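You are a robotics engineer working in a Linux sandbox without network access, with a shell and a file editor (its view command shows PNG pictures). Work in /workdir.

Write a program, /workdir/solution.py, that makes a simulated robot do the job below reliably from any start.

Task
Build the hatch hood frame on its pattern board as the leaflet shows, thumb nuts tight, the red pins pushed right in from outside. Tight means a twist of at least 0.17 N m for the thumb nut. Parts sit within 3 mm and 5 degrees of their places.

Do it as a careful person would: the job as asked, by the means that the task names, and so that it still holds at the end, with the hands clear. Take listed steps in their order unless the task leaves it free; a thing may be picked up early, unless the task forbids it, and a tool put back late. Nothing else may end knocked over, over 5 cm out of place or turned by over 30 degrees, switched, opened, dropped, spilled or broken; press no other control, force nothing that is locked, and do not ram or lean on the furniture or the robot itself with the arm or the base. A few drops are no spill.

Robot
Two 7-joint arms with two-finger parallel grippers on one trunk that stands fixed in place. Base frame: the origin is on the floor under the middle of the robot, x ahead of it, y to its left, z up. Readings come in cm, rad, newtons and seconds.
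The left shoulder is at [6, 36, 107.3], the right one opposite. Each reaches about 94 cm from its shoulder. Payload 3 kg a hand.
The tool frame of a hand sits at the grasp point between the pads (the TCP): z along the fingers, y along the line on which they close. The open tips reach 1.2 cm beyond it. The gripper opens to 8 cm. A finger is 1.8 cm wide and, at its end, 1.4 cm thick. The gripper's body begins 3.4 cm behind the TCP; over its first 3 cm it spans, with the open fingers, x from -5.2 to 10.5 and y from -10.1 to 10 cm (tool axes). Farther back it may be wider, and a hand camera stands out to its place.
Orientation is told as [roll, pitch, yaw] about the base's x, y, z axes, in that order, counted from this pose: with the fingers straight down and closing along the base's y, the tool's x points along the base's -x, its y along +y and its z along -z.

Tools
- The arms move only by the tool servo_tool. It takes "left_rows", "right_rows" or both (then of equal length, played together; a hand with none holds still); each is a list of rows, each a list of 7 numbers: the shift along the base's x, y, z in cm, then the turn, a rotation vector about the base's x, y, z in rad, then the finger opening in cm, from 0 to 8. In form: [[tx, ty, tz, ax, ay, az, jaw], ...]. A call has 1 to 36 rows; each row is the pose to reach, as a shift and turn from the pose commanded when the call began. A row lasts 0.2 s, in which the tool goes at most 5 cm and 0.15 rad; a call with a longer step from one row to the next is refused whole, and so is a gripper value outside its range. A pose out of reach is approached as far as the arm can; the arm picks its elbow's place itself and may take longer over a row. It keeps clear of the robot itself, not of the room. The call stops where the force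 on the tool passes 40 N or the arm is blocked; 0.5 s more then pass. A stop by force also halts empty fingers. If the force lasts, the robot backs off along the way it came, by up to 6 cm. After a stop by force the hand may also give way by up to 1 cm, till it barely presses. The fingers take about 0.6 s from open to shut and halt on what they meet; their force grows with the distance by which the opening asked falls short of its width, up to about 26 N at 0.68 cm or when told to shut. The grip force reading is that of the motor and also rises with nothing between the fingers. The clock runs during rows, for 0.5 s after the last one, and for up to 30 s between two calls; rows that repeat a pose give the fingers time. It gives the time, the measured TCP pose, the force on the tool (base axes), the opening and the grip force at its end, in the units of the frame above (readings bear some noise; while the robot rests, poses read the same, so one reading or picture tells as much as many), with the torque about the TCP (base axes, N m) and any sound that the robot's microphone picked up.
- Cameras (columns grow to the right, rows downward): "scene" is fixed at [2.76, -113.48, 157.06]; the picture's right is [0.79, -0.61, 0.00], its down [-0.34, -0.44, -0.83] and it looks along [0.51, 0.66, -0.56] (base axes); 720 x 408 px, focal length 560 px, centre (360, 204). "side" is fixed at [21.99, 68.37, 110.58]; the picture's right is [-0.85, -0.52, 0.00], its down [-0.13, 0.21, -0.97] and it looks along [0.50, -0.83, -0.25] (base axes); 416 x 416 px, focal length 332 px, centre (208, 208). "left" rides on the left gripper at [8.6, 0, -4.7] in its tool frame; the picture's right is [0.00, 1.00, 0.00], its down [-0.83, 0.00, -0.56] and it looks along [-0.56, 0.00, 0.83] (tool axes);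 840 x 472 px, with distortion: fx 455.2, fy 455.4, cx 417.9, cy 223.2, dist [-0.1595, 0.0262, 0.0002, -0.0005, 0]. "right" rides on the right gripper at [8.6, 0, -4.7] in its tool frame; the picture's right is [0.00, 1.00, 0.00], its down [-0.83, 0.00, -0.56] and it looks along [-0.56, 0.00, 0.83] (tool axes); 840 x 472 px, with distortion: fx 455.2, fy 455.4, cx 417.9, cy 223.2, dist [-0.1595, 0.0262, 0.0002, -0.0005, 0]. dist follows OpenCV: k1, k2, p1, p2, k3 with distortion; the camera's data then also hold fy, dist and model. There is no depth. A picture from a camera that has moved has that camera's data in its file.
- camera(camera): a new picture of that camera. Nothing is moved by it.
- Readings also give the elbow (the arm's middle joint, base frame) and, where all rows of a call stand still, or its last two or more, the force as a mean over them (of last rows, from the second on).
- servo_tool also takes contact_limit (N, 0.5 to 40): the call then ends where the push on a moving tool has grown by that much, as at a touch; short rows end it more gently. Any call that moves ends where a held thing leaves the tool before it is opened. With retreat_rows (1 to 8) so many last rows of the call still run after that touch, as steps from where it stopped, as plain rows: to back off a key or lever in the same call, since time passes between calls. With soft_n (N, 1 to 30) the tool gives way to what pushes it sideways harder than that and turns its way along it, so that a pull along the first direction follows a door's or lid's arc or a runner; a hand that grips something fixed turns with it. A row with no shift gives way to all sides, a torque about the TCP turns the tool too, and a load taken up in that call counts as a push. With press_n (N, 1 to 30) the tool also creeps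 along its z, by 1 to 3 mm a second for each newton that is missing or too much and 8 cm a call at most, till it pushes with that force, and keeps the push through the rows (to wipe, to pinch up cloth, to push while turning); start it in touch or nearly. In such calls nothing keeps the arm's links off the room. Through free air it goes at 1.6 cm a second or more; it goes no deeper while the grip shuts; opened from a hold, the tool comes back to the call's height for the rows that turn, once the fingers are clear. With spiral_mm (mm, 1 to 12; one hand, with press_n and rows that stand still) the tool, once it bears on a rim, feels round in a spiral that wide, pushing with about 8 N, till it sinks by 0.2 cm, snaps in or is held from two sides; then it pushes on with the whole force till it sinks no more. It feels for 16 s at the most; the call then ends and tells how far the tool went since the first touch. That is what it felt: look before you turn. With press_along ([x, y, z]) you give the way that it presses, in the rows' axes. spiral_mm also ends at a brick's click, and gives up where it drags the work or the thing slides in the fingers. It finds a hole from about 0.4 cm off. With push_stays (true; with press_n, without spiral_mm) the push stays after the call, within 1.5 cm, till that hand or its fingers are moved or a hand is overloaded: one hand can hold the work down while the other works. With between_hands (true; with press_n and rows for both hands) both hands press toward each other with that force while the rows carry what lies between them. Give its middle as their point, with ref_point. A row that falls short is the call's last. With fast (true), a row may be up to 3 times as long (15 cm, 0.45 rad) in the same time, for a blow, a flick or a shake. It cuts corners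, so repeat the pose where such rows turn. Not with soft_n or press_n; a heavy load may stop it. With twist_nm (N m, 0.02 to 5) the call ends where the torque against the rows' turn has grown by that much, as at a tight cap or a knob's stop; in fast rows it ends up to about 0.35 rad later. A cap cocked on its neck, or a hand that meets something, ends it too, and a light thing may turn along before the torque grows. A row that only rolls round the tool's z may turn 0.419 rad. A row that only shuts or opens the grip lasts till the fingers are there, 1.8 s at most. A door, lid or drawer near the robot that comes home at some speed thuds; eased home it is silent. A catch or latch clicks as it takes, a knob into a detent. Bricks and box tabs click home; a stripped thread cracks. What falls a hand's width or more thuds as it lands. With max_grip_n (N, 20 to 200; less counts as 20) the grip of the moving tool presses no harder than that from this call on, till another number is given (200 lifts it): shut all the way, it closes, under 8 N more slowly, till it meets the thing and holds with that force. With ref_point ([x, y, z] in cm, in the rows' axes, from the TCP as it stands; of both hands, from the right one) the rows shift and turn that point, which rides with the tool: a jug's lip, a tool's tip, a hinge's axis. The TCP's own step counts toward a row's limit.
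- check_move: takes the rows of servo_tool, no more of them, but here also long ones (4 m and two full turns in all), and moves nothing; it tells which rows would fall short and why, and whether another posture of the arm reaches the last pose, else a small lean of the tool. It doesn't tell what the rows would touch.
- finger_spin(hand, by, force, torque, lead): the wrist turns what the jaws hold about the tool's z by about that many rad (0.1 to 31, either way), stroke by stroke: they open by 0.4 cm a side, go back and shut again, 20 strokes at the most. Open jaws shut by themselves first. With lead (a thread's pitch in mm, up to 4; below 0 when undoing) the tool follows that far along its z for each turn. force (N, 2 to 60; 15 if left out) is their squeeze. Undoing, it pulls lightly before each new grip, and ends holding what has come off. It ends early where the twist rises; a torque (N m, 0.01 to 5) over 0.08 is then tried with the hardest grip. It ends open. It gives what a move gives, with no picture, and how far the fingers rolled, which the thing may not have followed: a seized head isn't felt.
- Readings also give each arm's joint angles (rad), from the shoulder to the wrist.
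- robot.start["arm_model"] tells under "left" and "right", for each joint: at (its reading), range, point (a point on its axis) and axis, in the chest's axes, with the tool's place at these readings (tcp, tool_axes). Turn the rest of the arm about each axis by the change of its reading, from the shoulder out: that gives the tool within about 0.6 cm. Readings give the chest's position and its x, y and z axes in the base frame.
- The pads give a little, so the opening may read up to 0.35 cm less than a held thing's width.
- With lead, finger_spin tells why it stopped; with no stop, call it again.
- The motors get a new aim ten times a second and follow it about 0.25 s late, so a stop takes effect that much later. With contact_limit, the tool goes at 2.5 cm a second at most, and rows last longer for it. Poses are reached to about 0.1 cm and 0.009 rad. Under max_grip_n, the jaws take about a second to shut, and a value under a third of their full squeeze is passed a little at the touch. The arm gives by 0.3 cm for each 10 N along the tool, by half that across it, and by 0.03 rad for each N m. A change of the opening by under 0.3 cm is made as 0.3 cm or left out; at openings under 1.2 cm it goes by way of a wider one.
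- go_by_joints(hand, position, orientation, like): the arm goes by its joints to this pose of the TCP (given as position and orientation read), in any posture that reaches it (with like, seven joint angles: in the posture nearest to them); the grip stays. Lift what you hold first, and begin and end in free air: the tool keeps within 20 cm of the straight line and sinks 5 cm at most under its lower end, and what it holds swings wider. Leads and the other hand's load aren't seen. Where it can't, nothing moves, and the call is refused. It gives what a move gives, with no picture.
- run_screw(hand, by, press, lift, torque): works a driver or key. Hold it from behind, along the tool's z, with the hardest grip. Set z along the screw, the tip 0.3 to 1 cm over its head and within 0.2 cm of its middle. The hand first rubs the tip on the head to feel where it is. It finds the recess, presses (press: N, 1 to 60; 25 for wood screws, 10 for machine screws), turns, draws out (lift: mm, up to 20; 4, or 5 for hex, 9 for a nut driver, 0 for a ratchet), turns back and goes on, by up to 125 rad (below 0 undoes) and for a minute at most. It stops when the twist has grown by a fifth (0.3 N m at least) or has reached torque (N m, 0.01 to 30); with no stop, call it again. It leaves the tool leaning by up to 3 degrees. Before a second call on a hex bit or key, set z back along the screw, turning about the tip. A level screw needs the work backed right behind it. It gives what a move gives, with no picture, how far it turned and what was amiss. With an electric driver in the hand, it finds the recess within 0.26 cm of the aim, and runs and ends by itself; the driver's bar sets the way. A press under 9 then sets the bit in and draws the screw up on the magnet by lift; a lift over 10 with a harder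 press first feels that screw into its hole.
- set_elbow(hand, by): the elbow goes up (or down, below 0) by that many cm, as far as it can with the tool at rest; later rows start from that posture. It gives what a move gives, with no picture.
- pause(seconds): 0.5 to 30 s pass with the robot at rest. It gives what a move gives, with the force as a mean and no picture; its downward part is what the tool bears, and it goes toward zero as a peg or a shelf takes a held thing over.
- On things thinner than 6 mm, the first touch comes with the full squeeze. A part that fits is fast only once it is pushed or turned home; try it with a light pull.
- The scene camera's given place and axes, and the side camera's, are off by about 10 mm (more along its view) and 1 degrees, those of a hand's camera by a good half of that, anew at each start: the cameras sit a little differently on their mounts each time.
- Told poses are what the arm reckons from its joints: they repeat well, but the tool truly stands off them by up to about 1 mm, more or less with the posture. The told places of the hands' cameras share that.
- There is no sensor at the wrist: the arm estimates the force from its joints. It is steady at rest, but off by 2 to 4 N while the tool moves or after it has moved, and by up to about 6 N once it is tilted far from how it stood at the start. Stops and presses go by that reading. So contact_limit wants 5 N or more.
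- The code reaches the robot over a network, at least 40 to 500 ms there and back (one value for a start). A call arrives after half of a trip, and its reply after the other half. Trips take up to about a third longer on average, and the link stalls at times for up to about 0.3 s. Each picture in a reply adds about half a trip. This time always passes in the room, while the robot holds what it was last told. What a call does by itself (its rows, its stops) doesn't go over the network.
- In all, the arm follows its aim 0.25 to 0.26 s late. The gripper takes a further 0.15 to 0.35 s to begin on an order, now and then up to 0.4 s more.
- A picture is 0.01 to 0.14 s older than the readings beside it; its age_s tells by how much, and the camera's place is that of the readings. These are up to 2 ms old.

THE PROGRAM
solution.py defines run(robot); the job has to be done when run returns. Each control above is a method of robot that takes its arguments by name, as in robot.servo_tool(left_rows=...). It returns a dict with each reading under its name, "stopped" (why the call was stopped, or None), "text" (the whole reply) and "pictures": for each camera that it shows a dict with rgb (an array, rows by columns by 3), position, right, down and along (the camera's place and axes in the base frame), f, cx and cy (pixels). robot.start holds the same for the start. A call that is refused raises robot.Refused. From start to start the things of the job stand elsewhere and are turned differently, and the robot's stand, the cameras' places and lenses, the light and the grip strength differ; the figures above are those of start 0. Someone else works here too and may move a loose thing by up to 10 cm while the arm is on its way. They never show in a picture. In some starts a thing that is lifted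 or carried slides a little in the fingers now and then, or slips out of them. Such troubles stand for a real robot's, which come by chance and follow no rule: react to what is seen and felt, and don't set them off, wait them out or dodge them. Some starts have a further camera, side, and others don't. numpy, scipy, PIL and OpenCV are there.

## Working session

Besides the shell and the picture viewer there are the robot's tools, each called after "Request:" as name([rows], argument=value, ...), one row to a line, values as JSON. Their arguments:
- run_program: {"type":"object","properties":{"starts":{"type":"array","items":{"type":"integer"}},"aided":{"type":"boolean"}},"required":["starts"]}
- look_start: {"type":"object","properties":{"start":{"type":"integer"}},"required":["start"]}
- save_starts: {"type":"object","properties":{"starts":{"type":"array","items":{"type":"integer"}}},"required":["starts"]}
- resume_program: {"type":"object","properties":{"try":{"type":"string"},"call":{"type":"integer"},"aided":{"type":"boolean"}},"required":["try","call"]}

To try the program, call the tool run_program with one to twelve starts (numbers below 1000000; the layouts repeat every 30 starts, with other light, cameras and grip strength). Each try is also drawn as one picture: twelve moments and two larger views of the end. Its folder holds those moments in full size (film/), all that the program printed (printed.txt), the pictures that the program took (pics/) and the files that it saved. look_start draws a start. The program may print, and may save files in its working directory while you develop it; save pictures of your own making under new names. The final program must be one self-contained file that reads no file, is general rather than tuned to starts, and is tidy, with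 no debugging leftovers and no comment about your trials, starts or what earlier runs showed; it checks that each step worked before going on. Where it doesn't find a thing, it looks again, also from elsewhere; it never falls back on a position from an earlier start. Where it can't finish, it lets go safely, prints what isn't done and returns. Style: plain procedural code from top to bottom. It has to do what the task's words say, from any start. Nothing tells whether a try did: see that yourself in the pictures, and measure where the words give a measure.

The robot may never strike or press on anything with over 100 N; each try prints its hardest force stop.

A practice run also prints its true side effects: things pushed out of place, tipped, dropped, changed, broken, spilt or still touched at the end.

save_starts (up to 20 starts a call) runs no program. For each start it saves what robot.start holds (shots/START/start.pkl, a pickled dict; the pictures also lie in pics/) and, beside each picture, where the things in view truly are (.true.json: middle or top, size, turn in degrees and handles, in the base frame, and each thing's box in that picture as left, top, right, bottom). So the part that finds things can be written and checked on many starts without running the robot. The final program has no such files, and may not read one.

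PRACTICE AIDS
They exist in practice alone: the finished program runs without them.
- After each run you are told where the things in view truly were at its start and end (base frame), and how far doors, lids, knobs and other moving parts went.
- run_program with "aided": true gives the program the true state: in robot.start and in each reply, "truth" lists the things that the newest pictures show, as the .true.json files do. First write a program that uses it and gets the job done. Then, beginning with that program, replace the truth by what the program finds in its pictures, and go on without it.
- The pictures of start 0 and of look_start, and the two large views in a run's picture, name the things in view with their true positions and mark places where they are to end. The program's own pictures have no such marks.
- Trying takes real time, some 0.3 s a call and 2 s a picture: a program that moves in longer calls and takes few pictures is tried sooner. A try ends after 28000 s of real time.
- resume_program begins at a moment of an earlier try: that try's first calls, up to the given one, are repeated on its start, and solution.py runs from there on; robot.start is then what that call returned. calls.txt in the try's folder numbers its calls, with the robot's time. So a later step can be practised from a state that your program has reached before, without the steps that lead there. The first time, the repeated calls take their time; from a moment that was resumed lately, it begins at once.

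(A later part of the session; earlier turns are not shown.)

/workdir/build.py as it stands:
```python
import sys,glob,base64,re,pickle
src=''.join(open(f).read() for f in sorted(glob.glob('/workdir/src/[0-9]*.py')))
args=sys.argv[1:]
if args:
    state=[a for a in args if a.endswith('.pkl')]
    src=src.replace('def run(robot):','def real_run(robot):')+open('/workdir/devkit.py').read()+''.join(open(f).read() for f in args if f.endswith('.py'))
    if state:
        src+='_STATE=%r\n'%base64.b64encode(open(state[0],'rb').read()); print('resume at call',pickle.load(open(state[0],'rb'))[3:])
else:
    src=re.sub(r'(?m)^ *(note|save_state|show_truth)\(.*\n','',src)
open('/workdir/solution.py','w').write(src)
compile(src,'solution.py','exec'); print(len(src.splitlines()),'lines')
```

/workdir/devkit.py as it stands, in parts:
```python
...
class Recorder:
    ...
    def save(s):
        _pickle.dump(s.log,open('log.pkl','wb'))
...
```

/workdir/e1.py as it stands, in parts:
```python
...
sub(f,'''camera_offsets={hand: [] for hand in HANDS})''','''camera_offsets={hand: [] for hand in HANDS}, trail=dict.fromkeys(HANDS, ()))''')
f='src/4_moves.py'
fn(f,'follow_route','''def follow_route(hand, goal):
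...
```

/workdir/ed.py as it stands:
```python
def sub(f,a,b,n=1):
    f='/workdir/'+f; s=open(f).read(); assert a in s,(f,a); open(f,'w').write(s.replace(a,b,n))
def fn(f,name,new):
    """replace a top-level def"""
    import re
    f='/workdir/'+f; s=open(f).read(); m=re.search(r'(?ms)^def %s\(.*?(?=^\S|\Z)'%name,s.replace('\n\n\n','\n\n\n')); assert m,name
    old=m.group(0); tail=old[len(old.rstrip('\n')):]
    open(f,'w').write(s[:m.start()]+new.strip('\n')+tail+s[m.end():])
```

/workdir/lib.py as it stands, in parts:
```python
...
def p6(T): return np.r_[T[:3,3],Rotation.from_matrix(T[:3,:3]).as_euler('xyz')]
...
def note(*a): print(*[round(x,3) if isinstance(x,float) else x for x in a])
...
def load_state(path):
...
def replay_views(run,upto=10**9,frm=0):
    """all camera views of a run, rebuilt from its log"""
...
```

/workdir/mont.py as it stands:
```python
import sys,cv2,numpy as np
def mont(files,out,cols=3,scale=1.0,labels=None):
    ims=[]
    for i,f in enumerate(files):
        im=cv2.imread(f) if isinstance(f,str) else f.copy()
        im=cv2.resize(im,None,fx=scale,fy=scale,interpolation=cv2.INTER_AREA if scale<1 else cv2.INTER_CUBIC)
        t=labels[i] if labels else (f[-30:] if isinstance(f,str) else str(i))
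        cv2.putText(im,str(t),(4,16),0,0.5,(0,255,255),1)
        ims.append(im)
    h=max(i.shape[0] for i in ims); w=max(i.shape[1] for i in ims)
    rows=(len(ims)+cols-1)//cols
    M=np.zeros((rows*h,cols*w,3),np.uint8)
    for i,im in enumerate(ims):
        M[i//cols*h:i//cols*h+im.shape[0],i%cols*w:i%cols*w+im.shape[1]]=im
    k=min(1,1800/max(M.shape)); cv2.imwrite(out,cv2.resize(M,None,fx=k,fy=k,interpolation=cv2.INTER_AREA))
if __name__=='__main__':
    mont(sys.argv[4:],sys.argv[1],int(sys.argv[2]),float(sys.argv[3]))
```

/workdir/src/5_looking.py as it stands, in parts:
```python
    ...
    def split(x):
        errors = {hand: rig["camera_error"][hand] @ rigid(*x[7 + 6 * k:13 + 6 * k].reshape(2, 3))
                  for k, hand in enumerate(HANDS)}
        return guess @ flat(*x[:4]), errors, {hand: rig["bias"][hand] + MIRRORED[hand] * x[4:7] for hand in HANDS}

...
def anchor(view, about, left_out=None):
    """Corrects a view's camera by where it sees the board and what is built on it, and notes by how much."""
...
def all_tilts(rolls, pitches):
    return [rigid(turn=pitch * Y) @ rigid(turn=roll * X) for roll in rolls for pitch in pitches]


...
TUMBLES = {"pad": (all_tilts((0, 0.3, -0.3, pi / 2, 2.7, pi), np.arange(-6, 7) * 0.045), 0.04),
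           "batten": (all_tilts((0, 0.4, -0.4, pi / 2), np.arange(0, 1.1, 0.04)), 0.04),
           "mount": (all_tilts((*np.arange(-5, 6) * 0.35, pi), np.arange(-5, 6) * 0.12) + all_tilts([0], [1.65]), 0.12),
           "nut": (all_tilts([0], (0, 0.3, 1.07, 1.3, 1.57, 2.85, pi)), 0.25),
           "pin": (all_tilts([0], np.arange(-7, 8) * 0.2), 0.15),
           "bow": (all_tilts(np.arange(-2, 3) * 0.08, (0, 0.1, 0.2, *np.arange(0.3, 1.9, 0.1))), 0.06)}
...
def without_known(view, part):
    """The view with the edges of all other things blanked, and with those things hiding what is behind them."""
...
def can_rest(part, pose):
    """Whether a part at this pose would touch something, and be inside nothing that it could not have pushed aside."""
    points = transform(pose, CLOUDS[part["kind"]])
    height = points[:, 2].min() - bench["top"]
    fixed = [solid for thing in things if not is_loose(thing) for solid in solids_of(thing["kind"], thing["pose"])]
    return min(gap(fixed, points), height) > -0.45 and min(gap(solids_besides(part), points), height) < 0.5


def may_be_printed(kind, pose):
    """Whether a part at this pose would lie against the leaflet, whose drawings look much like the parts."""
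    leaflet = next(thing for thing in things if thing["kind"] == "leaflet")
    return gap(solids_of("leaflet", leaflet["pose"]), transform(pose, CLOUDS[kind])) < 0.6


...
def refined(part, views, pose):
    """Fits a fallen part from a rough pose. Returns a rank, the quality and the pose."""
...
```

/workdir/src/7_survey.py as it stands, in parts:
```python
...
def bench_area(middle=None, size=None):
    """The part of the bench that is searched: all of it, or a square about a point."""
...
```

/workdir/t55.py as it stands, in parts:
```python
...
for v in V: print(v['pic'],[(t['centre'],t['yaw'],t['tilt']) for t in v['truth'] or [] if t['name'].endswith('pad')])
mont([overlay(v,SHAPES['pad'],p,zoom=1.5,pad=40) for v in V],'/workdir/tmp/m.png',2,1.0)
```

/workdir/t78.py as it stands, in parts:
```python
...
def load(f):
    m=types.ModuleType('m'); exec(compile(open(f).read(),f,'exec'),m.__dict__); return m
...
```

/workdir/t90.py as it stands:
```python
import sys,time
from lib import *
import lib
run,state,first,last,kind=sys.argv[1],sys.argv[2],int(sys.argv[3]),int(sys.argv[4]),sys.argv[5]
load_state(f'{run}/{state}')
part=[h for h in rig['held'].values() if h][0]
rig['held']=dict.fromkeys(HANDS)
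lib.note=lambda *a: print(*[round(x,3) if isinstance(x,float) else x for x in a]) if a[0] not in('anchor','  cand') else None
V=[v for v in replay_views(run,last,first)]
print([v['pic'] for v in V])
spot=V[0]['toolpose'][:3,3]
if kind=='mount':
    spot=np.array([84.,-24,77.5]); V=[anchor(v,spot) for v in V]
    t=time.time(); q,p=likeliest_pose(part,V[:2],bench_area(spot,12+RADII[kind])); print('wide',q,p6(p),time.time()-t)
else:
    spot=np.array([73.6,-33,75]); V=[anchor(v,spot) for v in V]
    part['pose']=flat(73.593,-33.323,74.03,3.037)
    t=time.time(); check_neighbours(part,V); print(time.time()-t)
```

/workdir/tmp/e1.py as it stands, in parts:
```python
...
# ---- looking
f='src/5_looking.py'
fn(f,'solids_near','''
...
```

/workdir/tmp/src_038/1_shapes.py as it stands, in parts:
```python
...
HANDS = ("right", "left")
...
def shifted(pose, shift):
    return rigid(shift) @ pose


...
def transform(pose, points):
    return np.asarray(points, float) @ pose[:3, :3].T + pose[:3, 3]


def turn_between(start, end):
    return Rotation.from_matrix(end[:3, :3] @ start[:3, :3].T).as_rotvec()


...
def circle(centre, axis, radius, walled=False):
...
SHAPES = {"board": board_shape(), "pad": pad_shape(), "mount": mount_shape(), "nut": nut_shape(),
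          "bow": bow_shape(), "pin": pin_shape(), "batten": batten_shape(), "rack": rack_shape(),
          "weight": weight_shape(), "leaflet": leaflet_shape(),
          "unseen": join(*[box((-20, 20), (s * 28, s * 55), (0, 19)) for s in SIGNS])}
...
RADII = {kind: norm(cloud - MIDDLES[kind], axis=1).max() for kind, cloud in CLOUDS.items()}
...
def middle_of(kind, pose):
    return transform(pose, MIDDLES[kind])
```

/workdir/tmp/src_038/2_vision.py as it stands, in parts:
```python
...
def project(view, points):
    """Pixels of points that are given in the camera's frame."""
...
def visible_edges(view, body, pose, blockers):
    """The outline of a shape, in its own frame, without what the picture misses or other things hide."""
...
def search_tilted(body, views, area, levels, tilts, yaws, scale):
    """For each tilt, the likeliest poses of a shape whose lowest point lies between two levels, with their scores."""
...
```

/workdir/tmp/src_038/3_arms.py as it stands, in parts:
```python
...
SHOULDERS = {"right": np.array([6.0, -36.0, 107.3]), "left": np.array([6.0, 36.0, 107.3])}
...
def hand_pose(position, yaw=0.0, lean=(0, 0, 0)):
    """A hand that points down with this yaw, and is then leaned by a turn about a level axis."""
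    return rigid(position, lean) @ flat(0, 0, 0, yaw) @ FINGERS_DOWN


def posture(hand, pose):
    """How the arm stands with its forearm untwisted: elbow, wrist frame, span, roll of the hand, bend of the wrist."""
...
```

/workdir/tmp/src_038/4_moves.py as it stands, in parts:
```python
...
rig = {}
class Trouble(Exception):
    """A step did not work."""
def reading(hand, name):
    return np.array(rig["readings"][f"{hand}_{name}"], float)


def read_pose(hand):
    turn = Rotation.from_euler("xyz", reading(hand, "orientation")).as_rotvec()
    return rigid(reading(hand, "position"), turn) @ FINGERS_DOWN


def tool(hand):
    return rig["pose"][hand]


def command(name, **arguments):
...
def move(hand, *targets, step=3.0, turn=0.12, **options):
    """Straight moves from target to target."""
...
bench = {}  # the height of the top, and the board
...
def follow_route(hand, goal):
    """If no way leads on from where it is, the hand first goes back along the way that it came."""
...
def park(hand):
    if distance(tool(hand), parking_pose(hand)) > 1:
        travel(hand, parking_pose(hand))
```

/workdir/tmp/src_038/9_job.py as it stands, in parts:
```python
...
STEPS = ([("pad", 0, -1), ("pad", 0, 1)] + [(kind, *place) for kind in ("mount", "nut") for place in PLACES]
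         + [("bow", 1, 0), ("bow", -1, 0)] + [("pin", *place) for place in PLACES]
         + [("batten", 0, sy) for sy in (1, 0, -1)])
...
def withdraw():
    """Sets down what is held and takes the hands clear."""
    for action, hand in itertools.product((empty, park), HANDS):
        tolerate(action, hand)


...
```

```bash
cd /workdir && export OMP_NUM_THREADS=1 OPENBLAS_NUM_THREADS=1 && cat > t91.py <<'E'
from lib import *
import lib
run='038_start6'
load_state(f'{run}/t362')
part=[h for h in rig['held'].values() if h][0]
rig['held']=dict.fromkeys(HANDS)
lib.note=lambda *a: None
V=[v for v in replay_views(run,167,156)]
spot=np.array([84.,-24,77.5]); V=[anchor(v,spot) for v in V]
P=np.eye(4); P[:3,3]=[78.81,-34.805,76.631]; P[:3,:3]=Rotation.from_euler('xyz',[-2.126,-0.004,0.359]).as_matrix()
W=[without_known(v,part) for v in V]
for vs in (W[:2],W):
    r,q,p=refined(part,vs,P); print(r,q,p6(p),can_rest(part,p))
from PIL import Image
ims=[]
for v in V[:2]:
    im=np.clip(v['image'],0,255).astype(np.uint8).copy()
    uv=project(v,transform(inv(v['eye'])@P,visible_edges(v,SHAPES['mount'],P,[])[0]))
    for u in uv: cv2.circle(im,(int(u[0]),int(u[1])),1,(0,255,0),-1)
    ims.append(im)
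Image.fromarray(np.vstack(ims)).save('tmp/m.png')
E
python t91.py
```

```text
8.898405326745078 0.6147155472974947 [ 78.826 -34.806  76.637  -2.118   0.004   0.354] True
11.141328315360512 0.5844045976058648 [ 78.832 -34.796  76.667  -2.121   0.005   0.354] True
```

View /workdir/tmp/m.png

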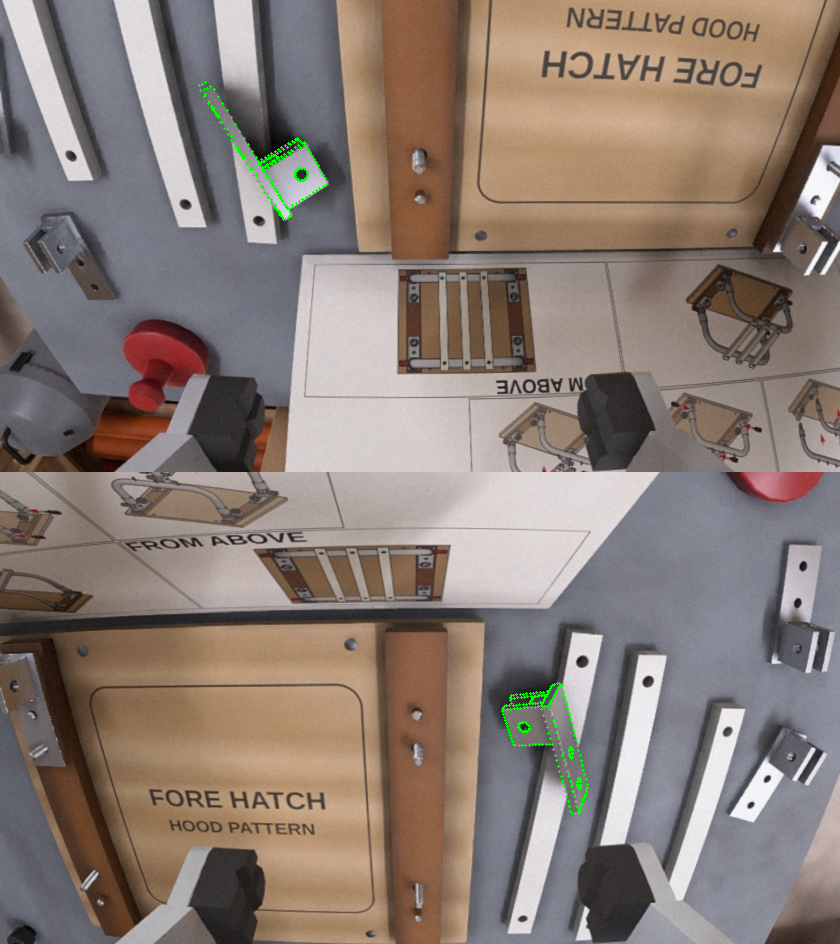

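```bash
cd /workdir && export OMP_NUM_THREADS=1 OPENBLAS_NUM_THREADS=1 && python - <<'E'
from ed import *
sub('src/5_looking.py','all_tilts((*np.arange(-5, 6) * 0.35, pi), np.arange(-5, 6) * 0.12)','all_tilts((*np.arange(-6, 7) * 0.35, pi), np.arange(-5, 6) * 0.12)')
fn('src/4_moves.py','travel','''
def is_wound(hand):
    """Whether the upper arm or the forearm has spun so far round that the arm is about to jam."""
    angles = reading(hand, "joint angles")
    return abs(angles[0]) > 1.7 or abs(angles[4]) > 2.5


def unwind(hand):
    """Takes the hand high over the bench, and from there the arm back to its usual posture."""
    position = (48, 1.4 * SHOULDERS[hand][1], bench["top"] + 38)
    if abs(reading(hand, "joint angles")[0]) > 1.7:
        follow_route(hand, hand_pose(position))
    for _ in range(15):
        if tool(hand)[2, 3] > position[2] - 4:
            command("go_by_joints", hand=hand, position=position, orientation=[0, 0, 0], like=[0, 0, 0, 2, 0, 1.1, 0])
            rig["pose"][hand], rig["trail"][hand] = read_pose(hand), ()
            return
        move(hand, shifted(tool(hand), 3 * Z), contact_limit=12)
    raise Trouble(f"the {hand} arm is jammed")


def travel(hand, goal):
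    """Takes the hand, with what it holds, to the goal by a free way.

    The clearances are reckoned with the elbow up and the arm not spun round, so both are put right
    if they have drifted.
    """
    if is_wound(hand):
        unwind(hand)
    follow_route(hand, goal)
    if is_wound(hand):
        unwind(hand)
        follow_route(hand, goal)
    if norm(reading(hand, "elbow") - posture(hand, goal)[0]) > 7:
        command("set_elbow", hand=hand, by=30)
''')
E
python t90.py 038_start6 t362 156 167 mount; python - <<'E'
import pickle
for n in('t465','t472'): print(pickle.load(open(f'/workdir/runs/038_start19/{n}.pkl','rb'))[3:])
E
grep -n "def load_state" -A16 devkit.py; python - <<'E'
import pickle,glob
import numpy as np
m=0
for d in sorted(glob.glob('/workdir/runs/03[0-8]_start*')):
    try: L=pickle.load(open(d+'/log.pkl','rb'))
    except Exception: continue
    a=np.array([[abs(x[2][h+'_joint angles'][k]) for k in(0,4)] for x in L for h in('left','right') if isinstance(x[2],dict) and h+'_joint angles' in x[2]])
    if len(a) and (a[:,0].max()>1.6 or a[:,1].max()>2.1): print(d,a.max(0),sum(x[0]=='go_by_joints' for x in L))
E
```

```text
[57, 58, 59, 60]
wide 0.27125009968521496 [ 89.376 -19.01   76.793  -0.778   0.037  -1.531] 65.83957290649414
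(204,)
(207,)
31:def load_state(robot):
32-    keep,th,be,n=_pickle.loads(_b64.b64decode(_STATE)); rig.update(keep,robot=robot,view={}); things[:]=th; bench.update(be); _DEV['base']=n
33-    rig.setdefault('bias',dict.fromkeys(HANDS,np.zeros(3))); rig.setdefault('trail',dict.fromkeys(HANDS,()))
34-    if 'covered' not in bench:
35-        P=np.vstack([transform(t['pose'],CLOUDS[t['kind']]) for t in things])[:,:2]; bench['covered']=(P.min(0),P.max(0))
36-    for t in things:
37-        t.setdefault('hints',[])
38-        if t['kind']=='nut': t['way']=LIFTS['nut']*Z
39-        t.setdefault('way',(3.3 if t['kind'] in('pad','bow') else 2.3)*Z)
40-        if not t['built'] and t['kind'] in GRIPS: t['pose']=rested(t['kind'],t['pose'])
41-    for h in HANDS: look(h)
42-def show_truth(kind):
43-    note('truth',*['%s/%s'%(t['centre'],t.get('yaw')) for t in rig['readings'].get('truth') or [] if t['name'].endswith(kind)])
44-_make_view=make_view
45-def make_view(p):
46-    v=_make_view(p); v['pic']=_DEV['pics']; return v
47-_fit_pose=fit_pose
/workdir/runs/036_start1 [1.489 2.227] 0
/workdir/runs/036_start13 [1.613 1.204] 0
/workdir/runs/036_start29 [1.684 1.129] 0
/workdir/runs/038_start14 [1.649 1.216] 0
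/workdir/runs/038_start18 [1.66  1.593] 0
/workdir/runs/038_start19 [0.749 2.855] 0
/workdir/runs/038_start7 [1.745 1.237] 0
/workdir/runs/038_start9 [1.646 1.162] 0
```

```bash
cd /workdir && export OMP_NUM_THREADS=1 OPENBLAS_NUM_THREADS=1 && grep -n "^def search_tilted" -A48 src/2_vision.py && cat > t92.py <<'E'
from lib import *
import lib
run='038_start6'
load_state(f'{run}/t362')
part=[h for h in rig['held'].values() if h][0]
rig['held']=dict.fromkeys(HANDS)
lib.note=lambda *a: None
V=[v for v in replay_views(run,167,156)]
spot=np.array([84.,-24,77.5]); V=[anchor(v,spot) for v in V]
P=np.eye(4); P[:3,3]=[78.81,-34.805,76.631]; P[:3,:3]=Rotation.from_euler('xyz',[-2.126,-0.004,0.359]).as_matrix()
W=[without_known(v,part) for v in V[:2]]
top=bench['top']; area=bench_area(spot,12+RADII['mount']); print(area)
peaks=search_tilted(SHAPES['mount'],W,area,(top,top+4.2),TUMBLES['mount'][0],np.arange(0,2*pi,0.12),7)
peaks.sort(key=lambda p:-p[0]); print(len(peaks))
pr=[may_be_printed('mount',p) for _,p in peaks[:500]]; print('printed',sum(pr),sum(pr[:100]))
for i,(s,p) in enumerate(peaks):
    if norm(middle_of('mount',p)-middle_of('mount',P))<1.5 and norm(turn_between(p,P))<0.5: print(i,s,p6(p))
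print([round(s,3) for s,_ in peaks[:500:50]])
E
python t92.py
```

```text
257:def search_tilted(body, views, area, levels, tilts, yaws, scale):
258-    """For each tilt, the likeliest poses of a shape whose lowest point lies between two levels, with their scores."""
259-    cell, rise, cloud = 2 / scale, 2.8 / scale, surface_points(body)
260-    middle = cloud.mean(0)
261-    rim = int(norm(cloud - middle, axis=1).max() / cell) + 2
262-    tallest = max(np.ptp(cloud @ tilt[2, :3]) for tilt in tilts)
263-    volume = edge_volume(views, area, np.arange(levels[0], levels[1] + tallest + 3 * rise, rise), scale)
264-    size = (int((levels[1] - levels[0]) / rise) + 1, *volume.shape[2:])
265-    volume = np.pad(volume, ((0, 0), (0, 0), (rim, rim), (rim, rim)))
266-    found = []
267-    for tilt in tilts:
268-        lying = shifted(tilt, -transform(tilt, middle) * (1, 1, 0) - transform(tilt, cloud)[:, 2].min() * Z)
269-        points, tangents = outline(body, 1000 * lying[2, :3])
270-        chosen = np.linspace(0, len(points) - 1, 60).astype(int)
271-        points, tangents = transform(lying, points[chosen]), tangents[chosen] @ lying[:3, :3].T
272-        for sector in np.array_split(yaws, 4):
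273-            scores = np.zeros((len(sector), *size), np.uint8)
274-            for yaw, score in zip(sector, scores):
275-                cells = np.rint(transform(flat(0, 0, 0, yaw), points) / (cell, cell, rise)).astype(int) + (rim, rim, 0)
276-                angles = np.arctan2(tangents[:, 1], tangents[:, 0]) + yaw + pi / 2
277-                directions = np.rint(angles * 8 / pi).astype(int) % 8
278-                for direction, (i, j, k) in zip(directions.tolist(), cells.clip(0).tolist()):
279-                    score += volume[direction, k:k + size[0], i:i + size[1], j:j + size[2]]
280-            best = scores.max((0, 1))
281-            for _ in range(2):
282-                i, j = np.unravel_index(best.argmax(), best.shape)
283-                number, k = np.unravel_index(scores[..., i, j].argmax(), scores.shape[:2])
284-                at = flat(area[0][0] + i * cell, area[1][0] + j * cell, levels[0] + k * rise, sector[number])
285-                found.append((int(best[i, j]), at @ lying))
286-                cv2.circle(best, (int(j), int(i)), int(2.5 / cell), 0, -1)
287-    return found
[[ 66.373 101.627]
 [-41.627  -6.373]]
1240
printed 76 16
806 147 [ 78.689 -34.973  76.554  -2.1     0.      0.36 ]
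1111 138 [ 78.969 -34.69   75.838  -2.1    -0.24    0.36 ]
[192, 174, 169, 166, 163, 161, 159, 158, 157, 155]
```

```bash
cd /workdir && cat > exp/unw.py <<'E'
def dev_run(robot):
    load_state(robot)
    note('joints',reading('right','joint angles'),is_wound('right'))
    k=sum(t['built'] for t in things)-1
    part=[h for h in rig['held'].values() if h] or [t for t in things if t['kind']==STEPS[k][0] and t['hints'] and not t['built']]
    park('right')
    note('joints',reading('right','joint angles'),is_wound('right'))
    withdraw()
E
python build.py exp/unw.py runs/038_start19/t472.pkl
```

```text
resume at call (207,)
2457 lines
```

Request:
resume_program(try="038_start19", call=207, aided=true)

```text
start 19: the program ran to its end; ended at 486 s after 17 calls; force stops 0; side effects: none; picture: runs/039_start19/film.png
truly, at the start (base frame, cm): teak pad middle [73.9, 10.5, 75.0], turned -85.0 degrees; teak pad middle [84.1, 17.5, 75.0], turned -87.0 degrees; deck mount middle [65.8, -49.7, 75.6], turned 4.0 degrees; quick pin middle [56.1, -15.8, 74.7], turned 170.0 degrees; deck mount middle [57.0, -51.7, 75.6], turned 116.0 degrees; quick pin middle [55.4, -22.8, 74.7], turned -176.0 degrees; deck mount middle [90.8, -53.6, 75.6], turned -101.0 degrees; quick pin middle [56.8, -31.0, 74.7], turned 159.0 degrees; deck mount middle [79.0, -52.8, 75.6], turned -99.0 degrees; quick pin middle [55.3, -39.7, 74.7], turned -168.0 degrees; hood bow middle [74.0, 32.1, 83.6], turned 0.0 degrees; hood bow middle [74.0, 24.9, 83.6], turned 0.0 degrees; roof batten middle [74.1, -33.1, 74.5], turned -84.0 degrees; roof batten middle [84.1, -38.5, 74.5], turned 87.0 degrees; roof batten middle [76.0, -42.8, 74.5], turned -90.0 degrees; thumb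 nut middle [56.3, 18.7, 75.0], turned -20.0 degrees
truly, at the end (base frame, cm): teak pad middle [75.8, -24.0, 76.2], turned -90.0 degrees; teak pad middle [75.8, 2.0, 76.2], turned -90.0 degrees; deck mount middle [84.3, 1.9, 78.0], turned -90.0 degrees; quick pin middle [56.1, -15.8, 74.7], turned 170.0 degrees; deck mount middle [69.1, -35.7, 75.7], turned 18.0 degrees; quick pin middle [55.4, -22.8, 74.7], turned -176.0 degrees; deck mount middle [90.8, -53.6, 75.6], turned -101.0 degrees; quick pin middle [56.8, -31.0, 74.7], turned 159.0 degrees; deck mount middle [84.3, -24.0, 78.0], turned -91.0 degrees; quick pin middle [55.3, -39.7, 74.7], turned -168.0 degrees; hood bow middle [74.0, 32.1, 83.6], turned 0.0 degrees; hood bow middle [74.0, 24.9, 83.6], turned 0.0 degrees; roof batten middle [74.3, -33.2, 74.5], turned -84.0 degrees; roof batten middle [84.2, -38.5, 74.5], turned 88.0 degrees; roof batten middle [76.0, -42.8, 74.5], turned -90.0 degrees; thumb nut middle [56.3, 18.7, 75.0], turned -20.0 degrees
CRASH Trouble('the right arm is jammed')
```

```bash
cd /workdir && python - <<'E'
import pickle
L=pickle.load(open('runs/039_start19/log.pkl','rb'))
for i,x in list(enumerate(L))[2:]:
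    t=x[2]['text'].split('\n')
    print(i,x[0],x[2]['stopped'],[l[:150] for l in t if not l.startswith(('left_','chest','time','right_wrist','right_ft','right_grasp','right_mean','right_finger','right joints'))])
E
```

```text
2 camera None ['taken']
3 servo_tool None ['right_position: [61.98, -24.74, 97.62]', 'right_orientation: [-0.197, -0.401, 0.641]', 'right_joint angles: [-0.035, 0.389, 0.33, 1.77, 2.85, -0.572, -3.285]', 'right_elbow: [25.31, -34.01, 133.59]', 'right hand out of reach, approached as far as the arm can: row 1 (row 1: joint 5, 6 at its end (1 is at the shoulder); short by 0.9 cm and 0.017 rad)']
4 servo_tool None ['right_position: [61.83, -24.82, 98.23]', 'right_orientation: [-0.204, -0.414, 0.642]', 'right_joint angles: [-0.042, 0.37, 0.335, 1.782, 2.852, -0.567, -3.286]', 'right_elbow: [24.79, -34.11, 133.89]', 'right hand out of reach, approached as far as the arm can: row 1 (row 1: joint 5, 6 at its end (1 is at the shoulder); short by 0.9 cm and 0.017 rad)']
5 servo_tool None ['right_position: [61.82, -24.76, 98.92]', 'right_orientation: [-0.204, -0.414, 0.642]', 'right_joint angles: [-0.049, 0.361, 0.344, 1.777, 2.855, -0.579, -3.29]', 'right_elbow: [24.6, -34.09, 134.11]', 'right hand out of reach, approached as far as the arm can: row 1 (row 1: joint 5, 6 at its end (1 is at the shoulder); short by 0.9 cm and 0.017 rad)']
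6 servo_tool None ['right_position: [61.73, -24.82, 99.51]', 'right_orientation: [-0.21, -0.424, 0.644]', 'right_joint angles: [-0.058, 0.346, 0.351, 1.785, 2.859, -0.576, -3.292]', 'right_elbow: [24.11, -34.18, 134.39]', 'right hand out of reach, approached as far as the arm can: row 1 (row 1: joint 5, 6 at its end (1 is at the shoulder); short by 0.9 cm and 0.017 rad)']
7 servo_tool None ['right_position: [61.6, -24.85, 100.12]', 'right_orientation: [-0.216, -0.435, 0.648]', 'right_joint angles: [-0.065, 0.326, 0.356, 1.798, 2.862, -0.569, -3.293]', 'right_elbow: [23.59, -34.3, 134.7]', 'right hand out of reach, approached as far as the arm can: row 1 (row 1: joint 5, 6 at its end (1 is at the shoulder); short by 0.9 cm and 0.017 rad)']
8 servo_tool None ['right_position: [61.57, -24.86, 100.74]', 'right_orientation: [-0.222, -0.445, 0.649]', 'right_joint angles: [-0.072, 0.312, 0.363, 1.801, 2.866, -0.565, -3.297]', 'right_elbow: [23.2, -34.29, 135.0]', 'right hand out of reach, approached as far as the arm can: row 1 (row 1: joint 5, 6 at its end (1 is at the shoulder); short by 0.9 cm and 0.017 rad)']
9 servo_tool None ['right_position: [61.48, -24.88, 101.35]', 'right_orientation: [-0.222, -0.447, 0.651]', 'right_joint angles: [-0.08, 0.304, 0.37, 1.798, 2.873, -0.578, -3.304]', 'right_elbow: [23.01, -34.41, 135.09]', 'right hand out of reach, approached as far as the arm can: row 1 (row 1: joint 5, 6 at its end (1 is at the shoulder); short by 0.9 cm and 0.017 rad)']
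10 servo_tool None ['right_position: [61.36, -24.83, 101.96]', 'right_orientation: [-0.228, -0.457, 0.653]', 'right_joint angles: [-0.084, 0.288, 0.375, 1.806, 2.875, -0.574, -3.304]', 'right_elbow: [22.49, -34.41, 135.41]', 'right hand out of reach, approached as far as the arm can: row 1 (row 1: joint 5, 6 at its end (1 is at the shoulder); short by 0.9 cm and 0.017 rad)']
11 servo_tool None ['right_position: [61.29, -24.95, 102.53]', 'right_orientation: [-0.234, -0.468, 0.654]', 'right_joint angles: [-0.099, 0.272, 0.387, 1.815, 2.876, -0.569, -3.306]', 'right_elbow: [22.1, -34.52, 135.69]', 'right hand out of reach, approached as far as the arm can: row 1 (row 1: joint 5, 6 at its end (1 is at the shoulder); short by 0.9 cm and 0.017 rad)']
12 servo_tool None ['right_position: [61.24, -24.91, 103.15]', 'right_orientation: [-0.241, -0.48, 0.658]', 'right_joint angles: [-0.11, 0.258, 0.4, 1.82, 2.876, -0.565, -3.304]', 'right_elbow: [21.7, -34.5, 135.92]', 'right hand out of reach, approached as far as the arm can: row 1 (row 1: joint 5, 6 at its end (1 is at the shoulder); short by 0.9 cm and 0.017 rad)']
13 servo_tool None ['right_position: [61.19, -24.9, 103.73]', 'right_orientation: [-0.239, -0.487, 0.656]', 'right_joint angles: [-0.148, 0.25, 0.438, 1.82, 2.876, -0.569, -3.304]', 'right_elbow: [21.39, -34.71, 136.1]', 'right hand out of reach, approached as far as the arm can: row 1 (row 1: joint 5, 6 at its end (1 is at the shoulder); short by 0.9 cm and 0.017 rad)']
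14 servo_tool None ['right_position: [61.09, -24.89, 104.33]', 'right_orientation: [-0.248, -0.491, 0.662]', 'right_joint angles: [-0.154, 0.237, 0.447, 1.822, 2.868, -0.574, -3.295]', 'right_elbow: [20.99, -34.7, 136.31]', 'right hand out of reach, approached as far as the arm can: row 1 (row 1: joint 5, 6 at its end (1 is at the shoulder); short by 0.9 cm and 0.017 rad)']
15 servo_tool None ['right_position: [61.02, -25.02, 105.78]', 'right_orientation: [-0.249, -0.513, 0.663]', 'right_joint angles: [-0.234, 0.215, 0.525, 1.824, 2.876, -0.578, -3.307]', 'right_elbow: [20.29, -35.1, 136.7]', 'right hand out of reach, approached as far as the arm can: row 2 (row 2: joint 5, 6 at its end (1 is at the shoulder); short by 1.6 cm and 0.017 rad)']
16 servo_tool None ['right_position: [60.96, -25.14, 105.92]', 'right_orientation: [-0.255, -0.52, 0.665]', 'right_joint angles: [-0.25, 0.206, 0.539, 1.833, 2.876, -0.569, -3.307]', 'right_elbow: [20.0, -35.2, 136.8]', 'right hand out of reach, approached as far as the arm can: row 1 (row 1: joint 5, 6 at its end (1 is at the shoulder); short by 1.4 cm and 0.0 rad)']
17 servo_tool None ['right_position: [60.95, -25.04, 106.1]', 'right_orientation: [-0.255, -0.52, 0.665]', 'right_joint angles: [-0.25, 0.206, 0.541, 1.829, 2.876, -0.572, -3.306]', 'right_elbow: [20.0, -35.2, 136.8]', 'right hand out of reach, approached as far as the arm can: row 1 (row 1: joint 5, 6 at its end (1 is at the shoulder); short by 1.4 cm and 0.0 rad)']
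```

```bash
cd /workdir && python - <<'E'
from ed import *
fn('src/4_moves.py','unwind','''
def unwind(hand):
    """Takes the hand high over the bench, and from there the arm back to its usual posture."""
    position = [48, 1.4 * SHOULDERS[hand][1], bench["top"] + 38]
    if abs(reading(hand, "joint angles")[0]) > 1.7:
        follow_route(hand, hand_pose(position))
    for _ in range(30):
        if tool(hand)[2, 3] < bench["top"] + 31:
            move(hand, shifted(tool(hand), 3 * Z), contact_limit=12)
    if tool(hand)[2, 3] < bench["top"] + 27:
        raise Trouble(f"the {hand} arm is jammed")
    command("go_by_joints", hand=hand, position=position, orientation=[0, 0, 0], like=[0, 0, 0, 2, 0, 1.1, 0])
    rig["pose"][hand], rig["trail"][hand] = read_pose(hand), ()
''')
E
python build.py exp/unw.py runs/038_start19/t472.pkl
```

```text
resume at call (207,)
2457 lines
```

Request:
resume_program(try="038_start19", call=207, aided=true)

```text
start 19: the program ran to its end; ended at 492 s after 17 calls; force stops 0; side effects: none; picture: runs/040_start19/film.png
truly, at the start (base frame, cm): teak pad middle [73.9, 10.5, 75.0], turned -85.0 degrees; teak pad middle [84.1, 17.5, 75.0], turned -87.0 degrees; deck mount middle [65.8, -49.7, 75.6], turned 4.0 degrees; quick pin middle [56.1, -15.8, 74.7], turned 170.0 degrees; deck mount middle [57.0, -51.7, 75.6], turned 116.0 degrees; quick pin middle [55.4, -22.8, 74.7], turned -176.0 degrees; deck mount middle [90.8, -53.6, 75.6], turned -101.0 degrees; quick pin middle [56.8, -31.0, 74.7], turned 159.0 degrees; deck mount middle [79.0, -52.8, 75.6], turned -99.0 degrees; quick pin middle [55.3, -39.7, 74.7], turned -168.0 degrees; hood bow middle [74.0, 32.1, 83.6], turned 0.0 degrees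; hood bow middle [74.0, 24.9, 83.6], turned 0.0 degrees; roof batten middle [74.1, -33.1, 74.5], turned -84.0 degrees; roof batten middle [84.1, -38.5, 74.5], turned 87.0 degrees; roof batten middle [76.0, -42.8, 74.5], turned -90.0 degrees; thumb nut middle [56.3, 18.7, 75.0], turned -20.0 degrees
truly, at the end (base frame, cm): teak pad middle [75.8, -24.0, 76.2], turned -90.0 degrees; teak pad middle [75.8, 2.0, 76.2], turned -90.0 degrees; deck mount middle [84.3, 1.9, 78.0], turned -90.0 degrees; quick pin middle [56.1, -15.8, 74.7], turned 170.0 degrees; deck mount middle [69.1, -35.7, 75.7], turned 18.0 degrees; quick pin middle [55.4, -22.8, 74.7], turned -176.0 degrees; deck mount middle [90.8, -53.6, 75.6], turned -101.0 degrees; quick pin middle [56.8, -31.0, 74.7], turned 159.0 degrees; deck mount middle [84.3, -24.0, 78.0], turned -91.0 degrees; quick pin middle [55.3, -39.7, 74.7], turned -168.0 degrees; hood bow middle [74.0, 32.1, 83.6], turned 0.0 degrees; hood bow middle [74.0, 24.9, 83.6], turned 0.0 degrees; roof batten middle [74.3, -33.2, 74.5], turned -84.0 degrees; roof batten middle [84.2, -38.5, 74.5], turned 88.0 degrees; roof batten middle [76.0, -42.8, 74.5], turned -90.0 degrees; thumb nut middle [56.3, 18.7, 75.0], turned -20.0 degrees
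```

```bash
cd /workdir && grep -E "joints|TROUBLE|!!" runs/040_start19/notes.txt | tail -4 | cut -c1-200; python build.py && python lint.py | grep -v 'undefined top'; awk 'length>120' solution.py | wc -l; grep -nE "note\(|save_state|show_truth|truth|open\(" solution.py; cp solution.py tmp/final_041.py; cp -r src tmp/src_041; sed -n 1,60p solution.py
```

```text
 209    472 p2 joints [-0.026  0.405  0.323  1.761  2.85  -0.578 -3.286] True
 224    492 p2 joints [-0.323  0.19  -0.059  2.042  0.014  0.913 -0.391] False
2352 lines
unused top ['run']
unused local search_tilted {'score'}
long 0 lines 2352
0
"""Builds the hatch hood frame: pads, deck mounts, thumb nuts, bows, pins and battens.

Parts are found and measured by fitting their edges in the pictures of the hand cameras.
Lengths are in cm, angles in rad, and poses are 4 x 4 matrices in the base frame.
"""
import itertools

import cv2
import numpy as np
from numpy import pi
from numpy.linalg import inv, norm
from scipy.optimize import least_squares
from scipy.spatial import KDTree
from scipy.spatial.transform import Rotation

X, Y, Z = np.eye(3)
HANDS = ("right", "left")
OTHER = {"right": "left", "left": "right"}


# ---------------------------------------------------------------- poses

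def unit(v):
    return v / np.sqrt((v * v).sum(-1, keepdims=True) + 1e-18)


def cross(a, b):
    """As np.cross, but quicker."""
    a, b = np.asarray(a).T, np.asarray(b).T
    return np.array([a[1] * b[2] - a[2] * b[1], a[2] * b[0] - a[0] * b[2], a[0] * b[1] - a[1] * b[0]]).T


def rigid(shift=(0, 0, 0), turn=(0, 0, 0)):
    pose = np.eye(4)
    pose[:3, :3] = cv2.Rodrigues(np.array(turn, float))[0]
    pose[:3, 3] = shift
    return pose


def flat(x, y, z, yaw=0.0):
    return rigid((x, y, z), (0, 0, yaw))


def frame(origin, z_axis, y_hint=None):
    """The pose at origin with this z axis and its y axis nearest to the hint."""
    z = unit(np.array(z_axis, float))
    if y_hint is None:
        y_hint = Y if abs(z[1]) < 0.9 else X
    x = unit(cross(y_hint, z))
    pose = np.eye(4)
    pose[:3] = np.array([x, cross(z, x), z, origin]).T
    return pose


def shifted(pose, shift):
    return rigid(shift) @ pose


def turned(pose, turn, about):
    return rigid(about) @ rigid(turn=turn) @ rigid(-np.asarray(about)) @ pose
```

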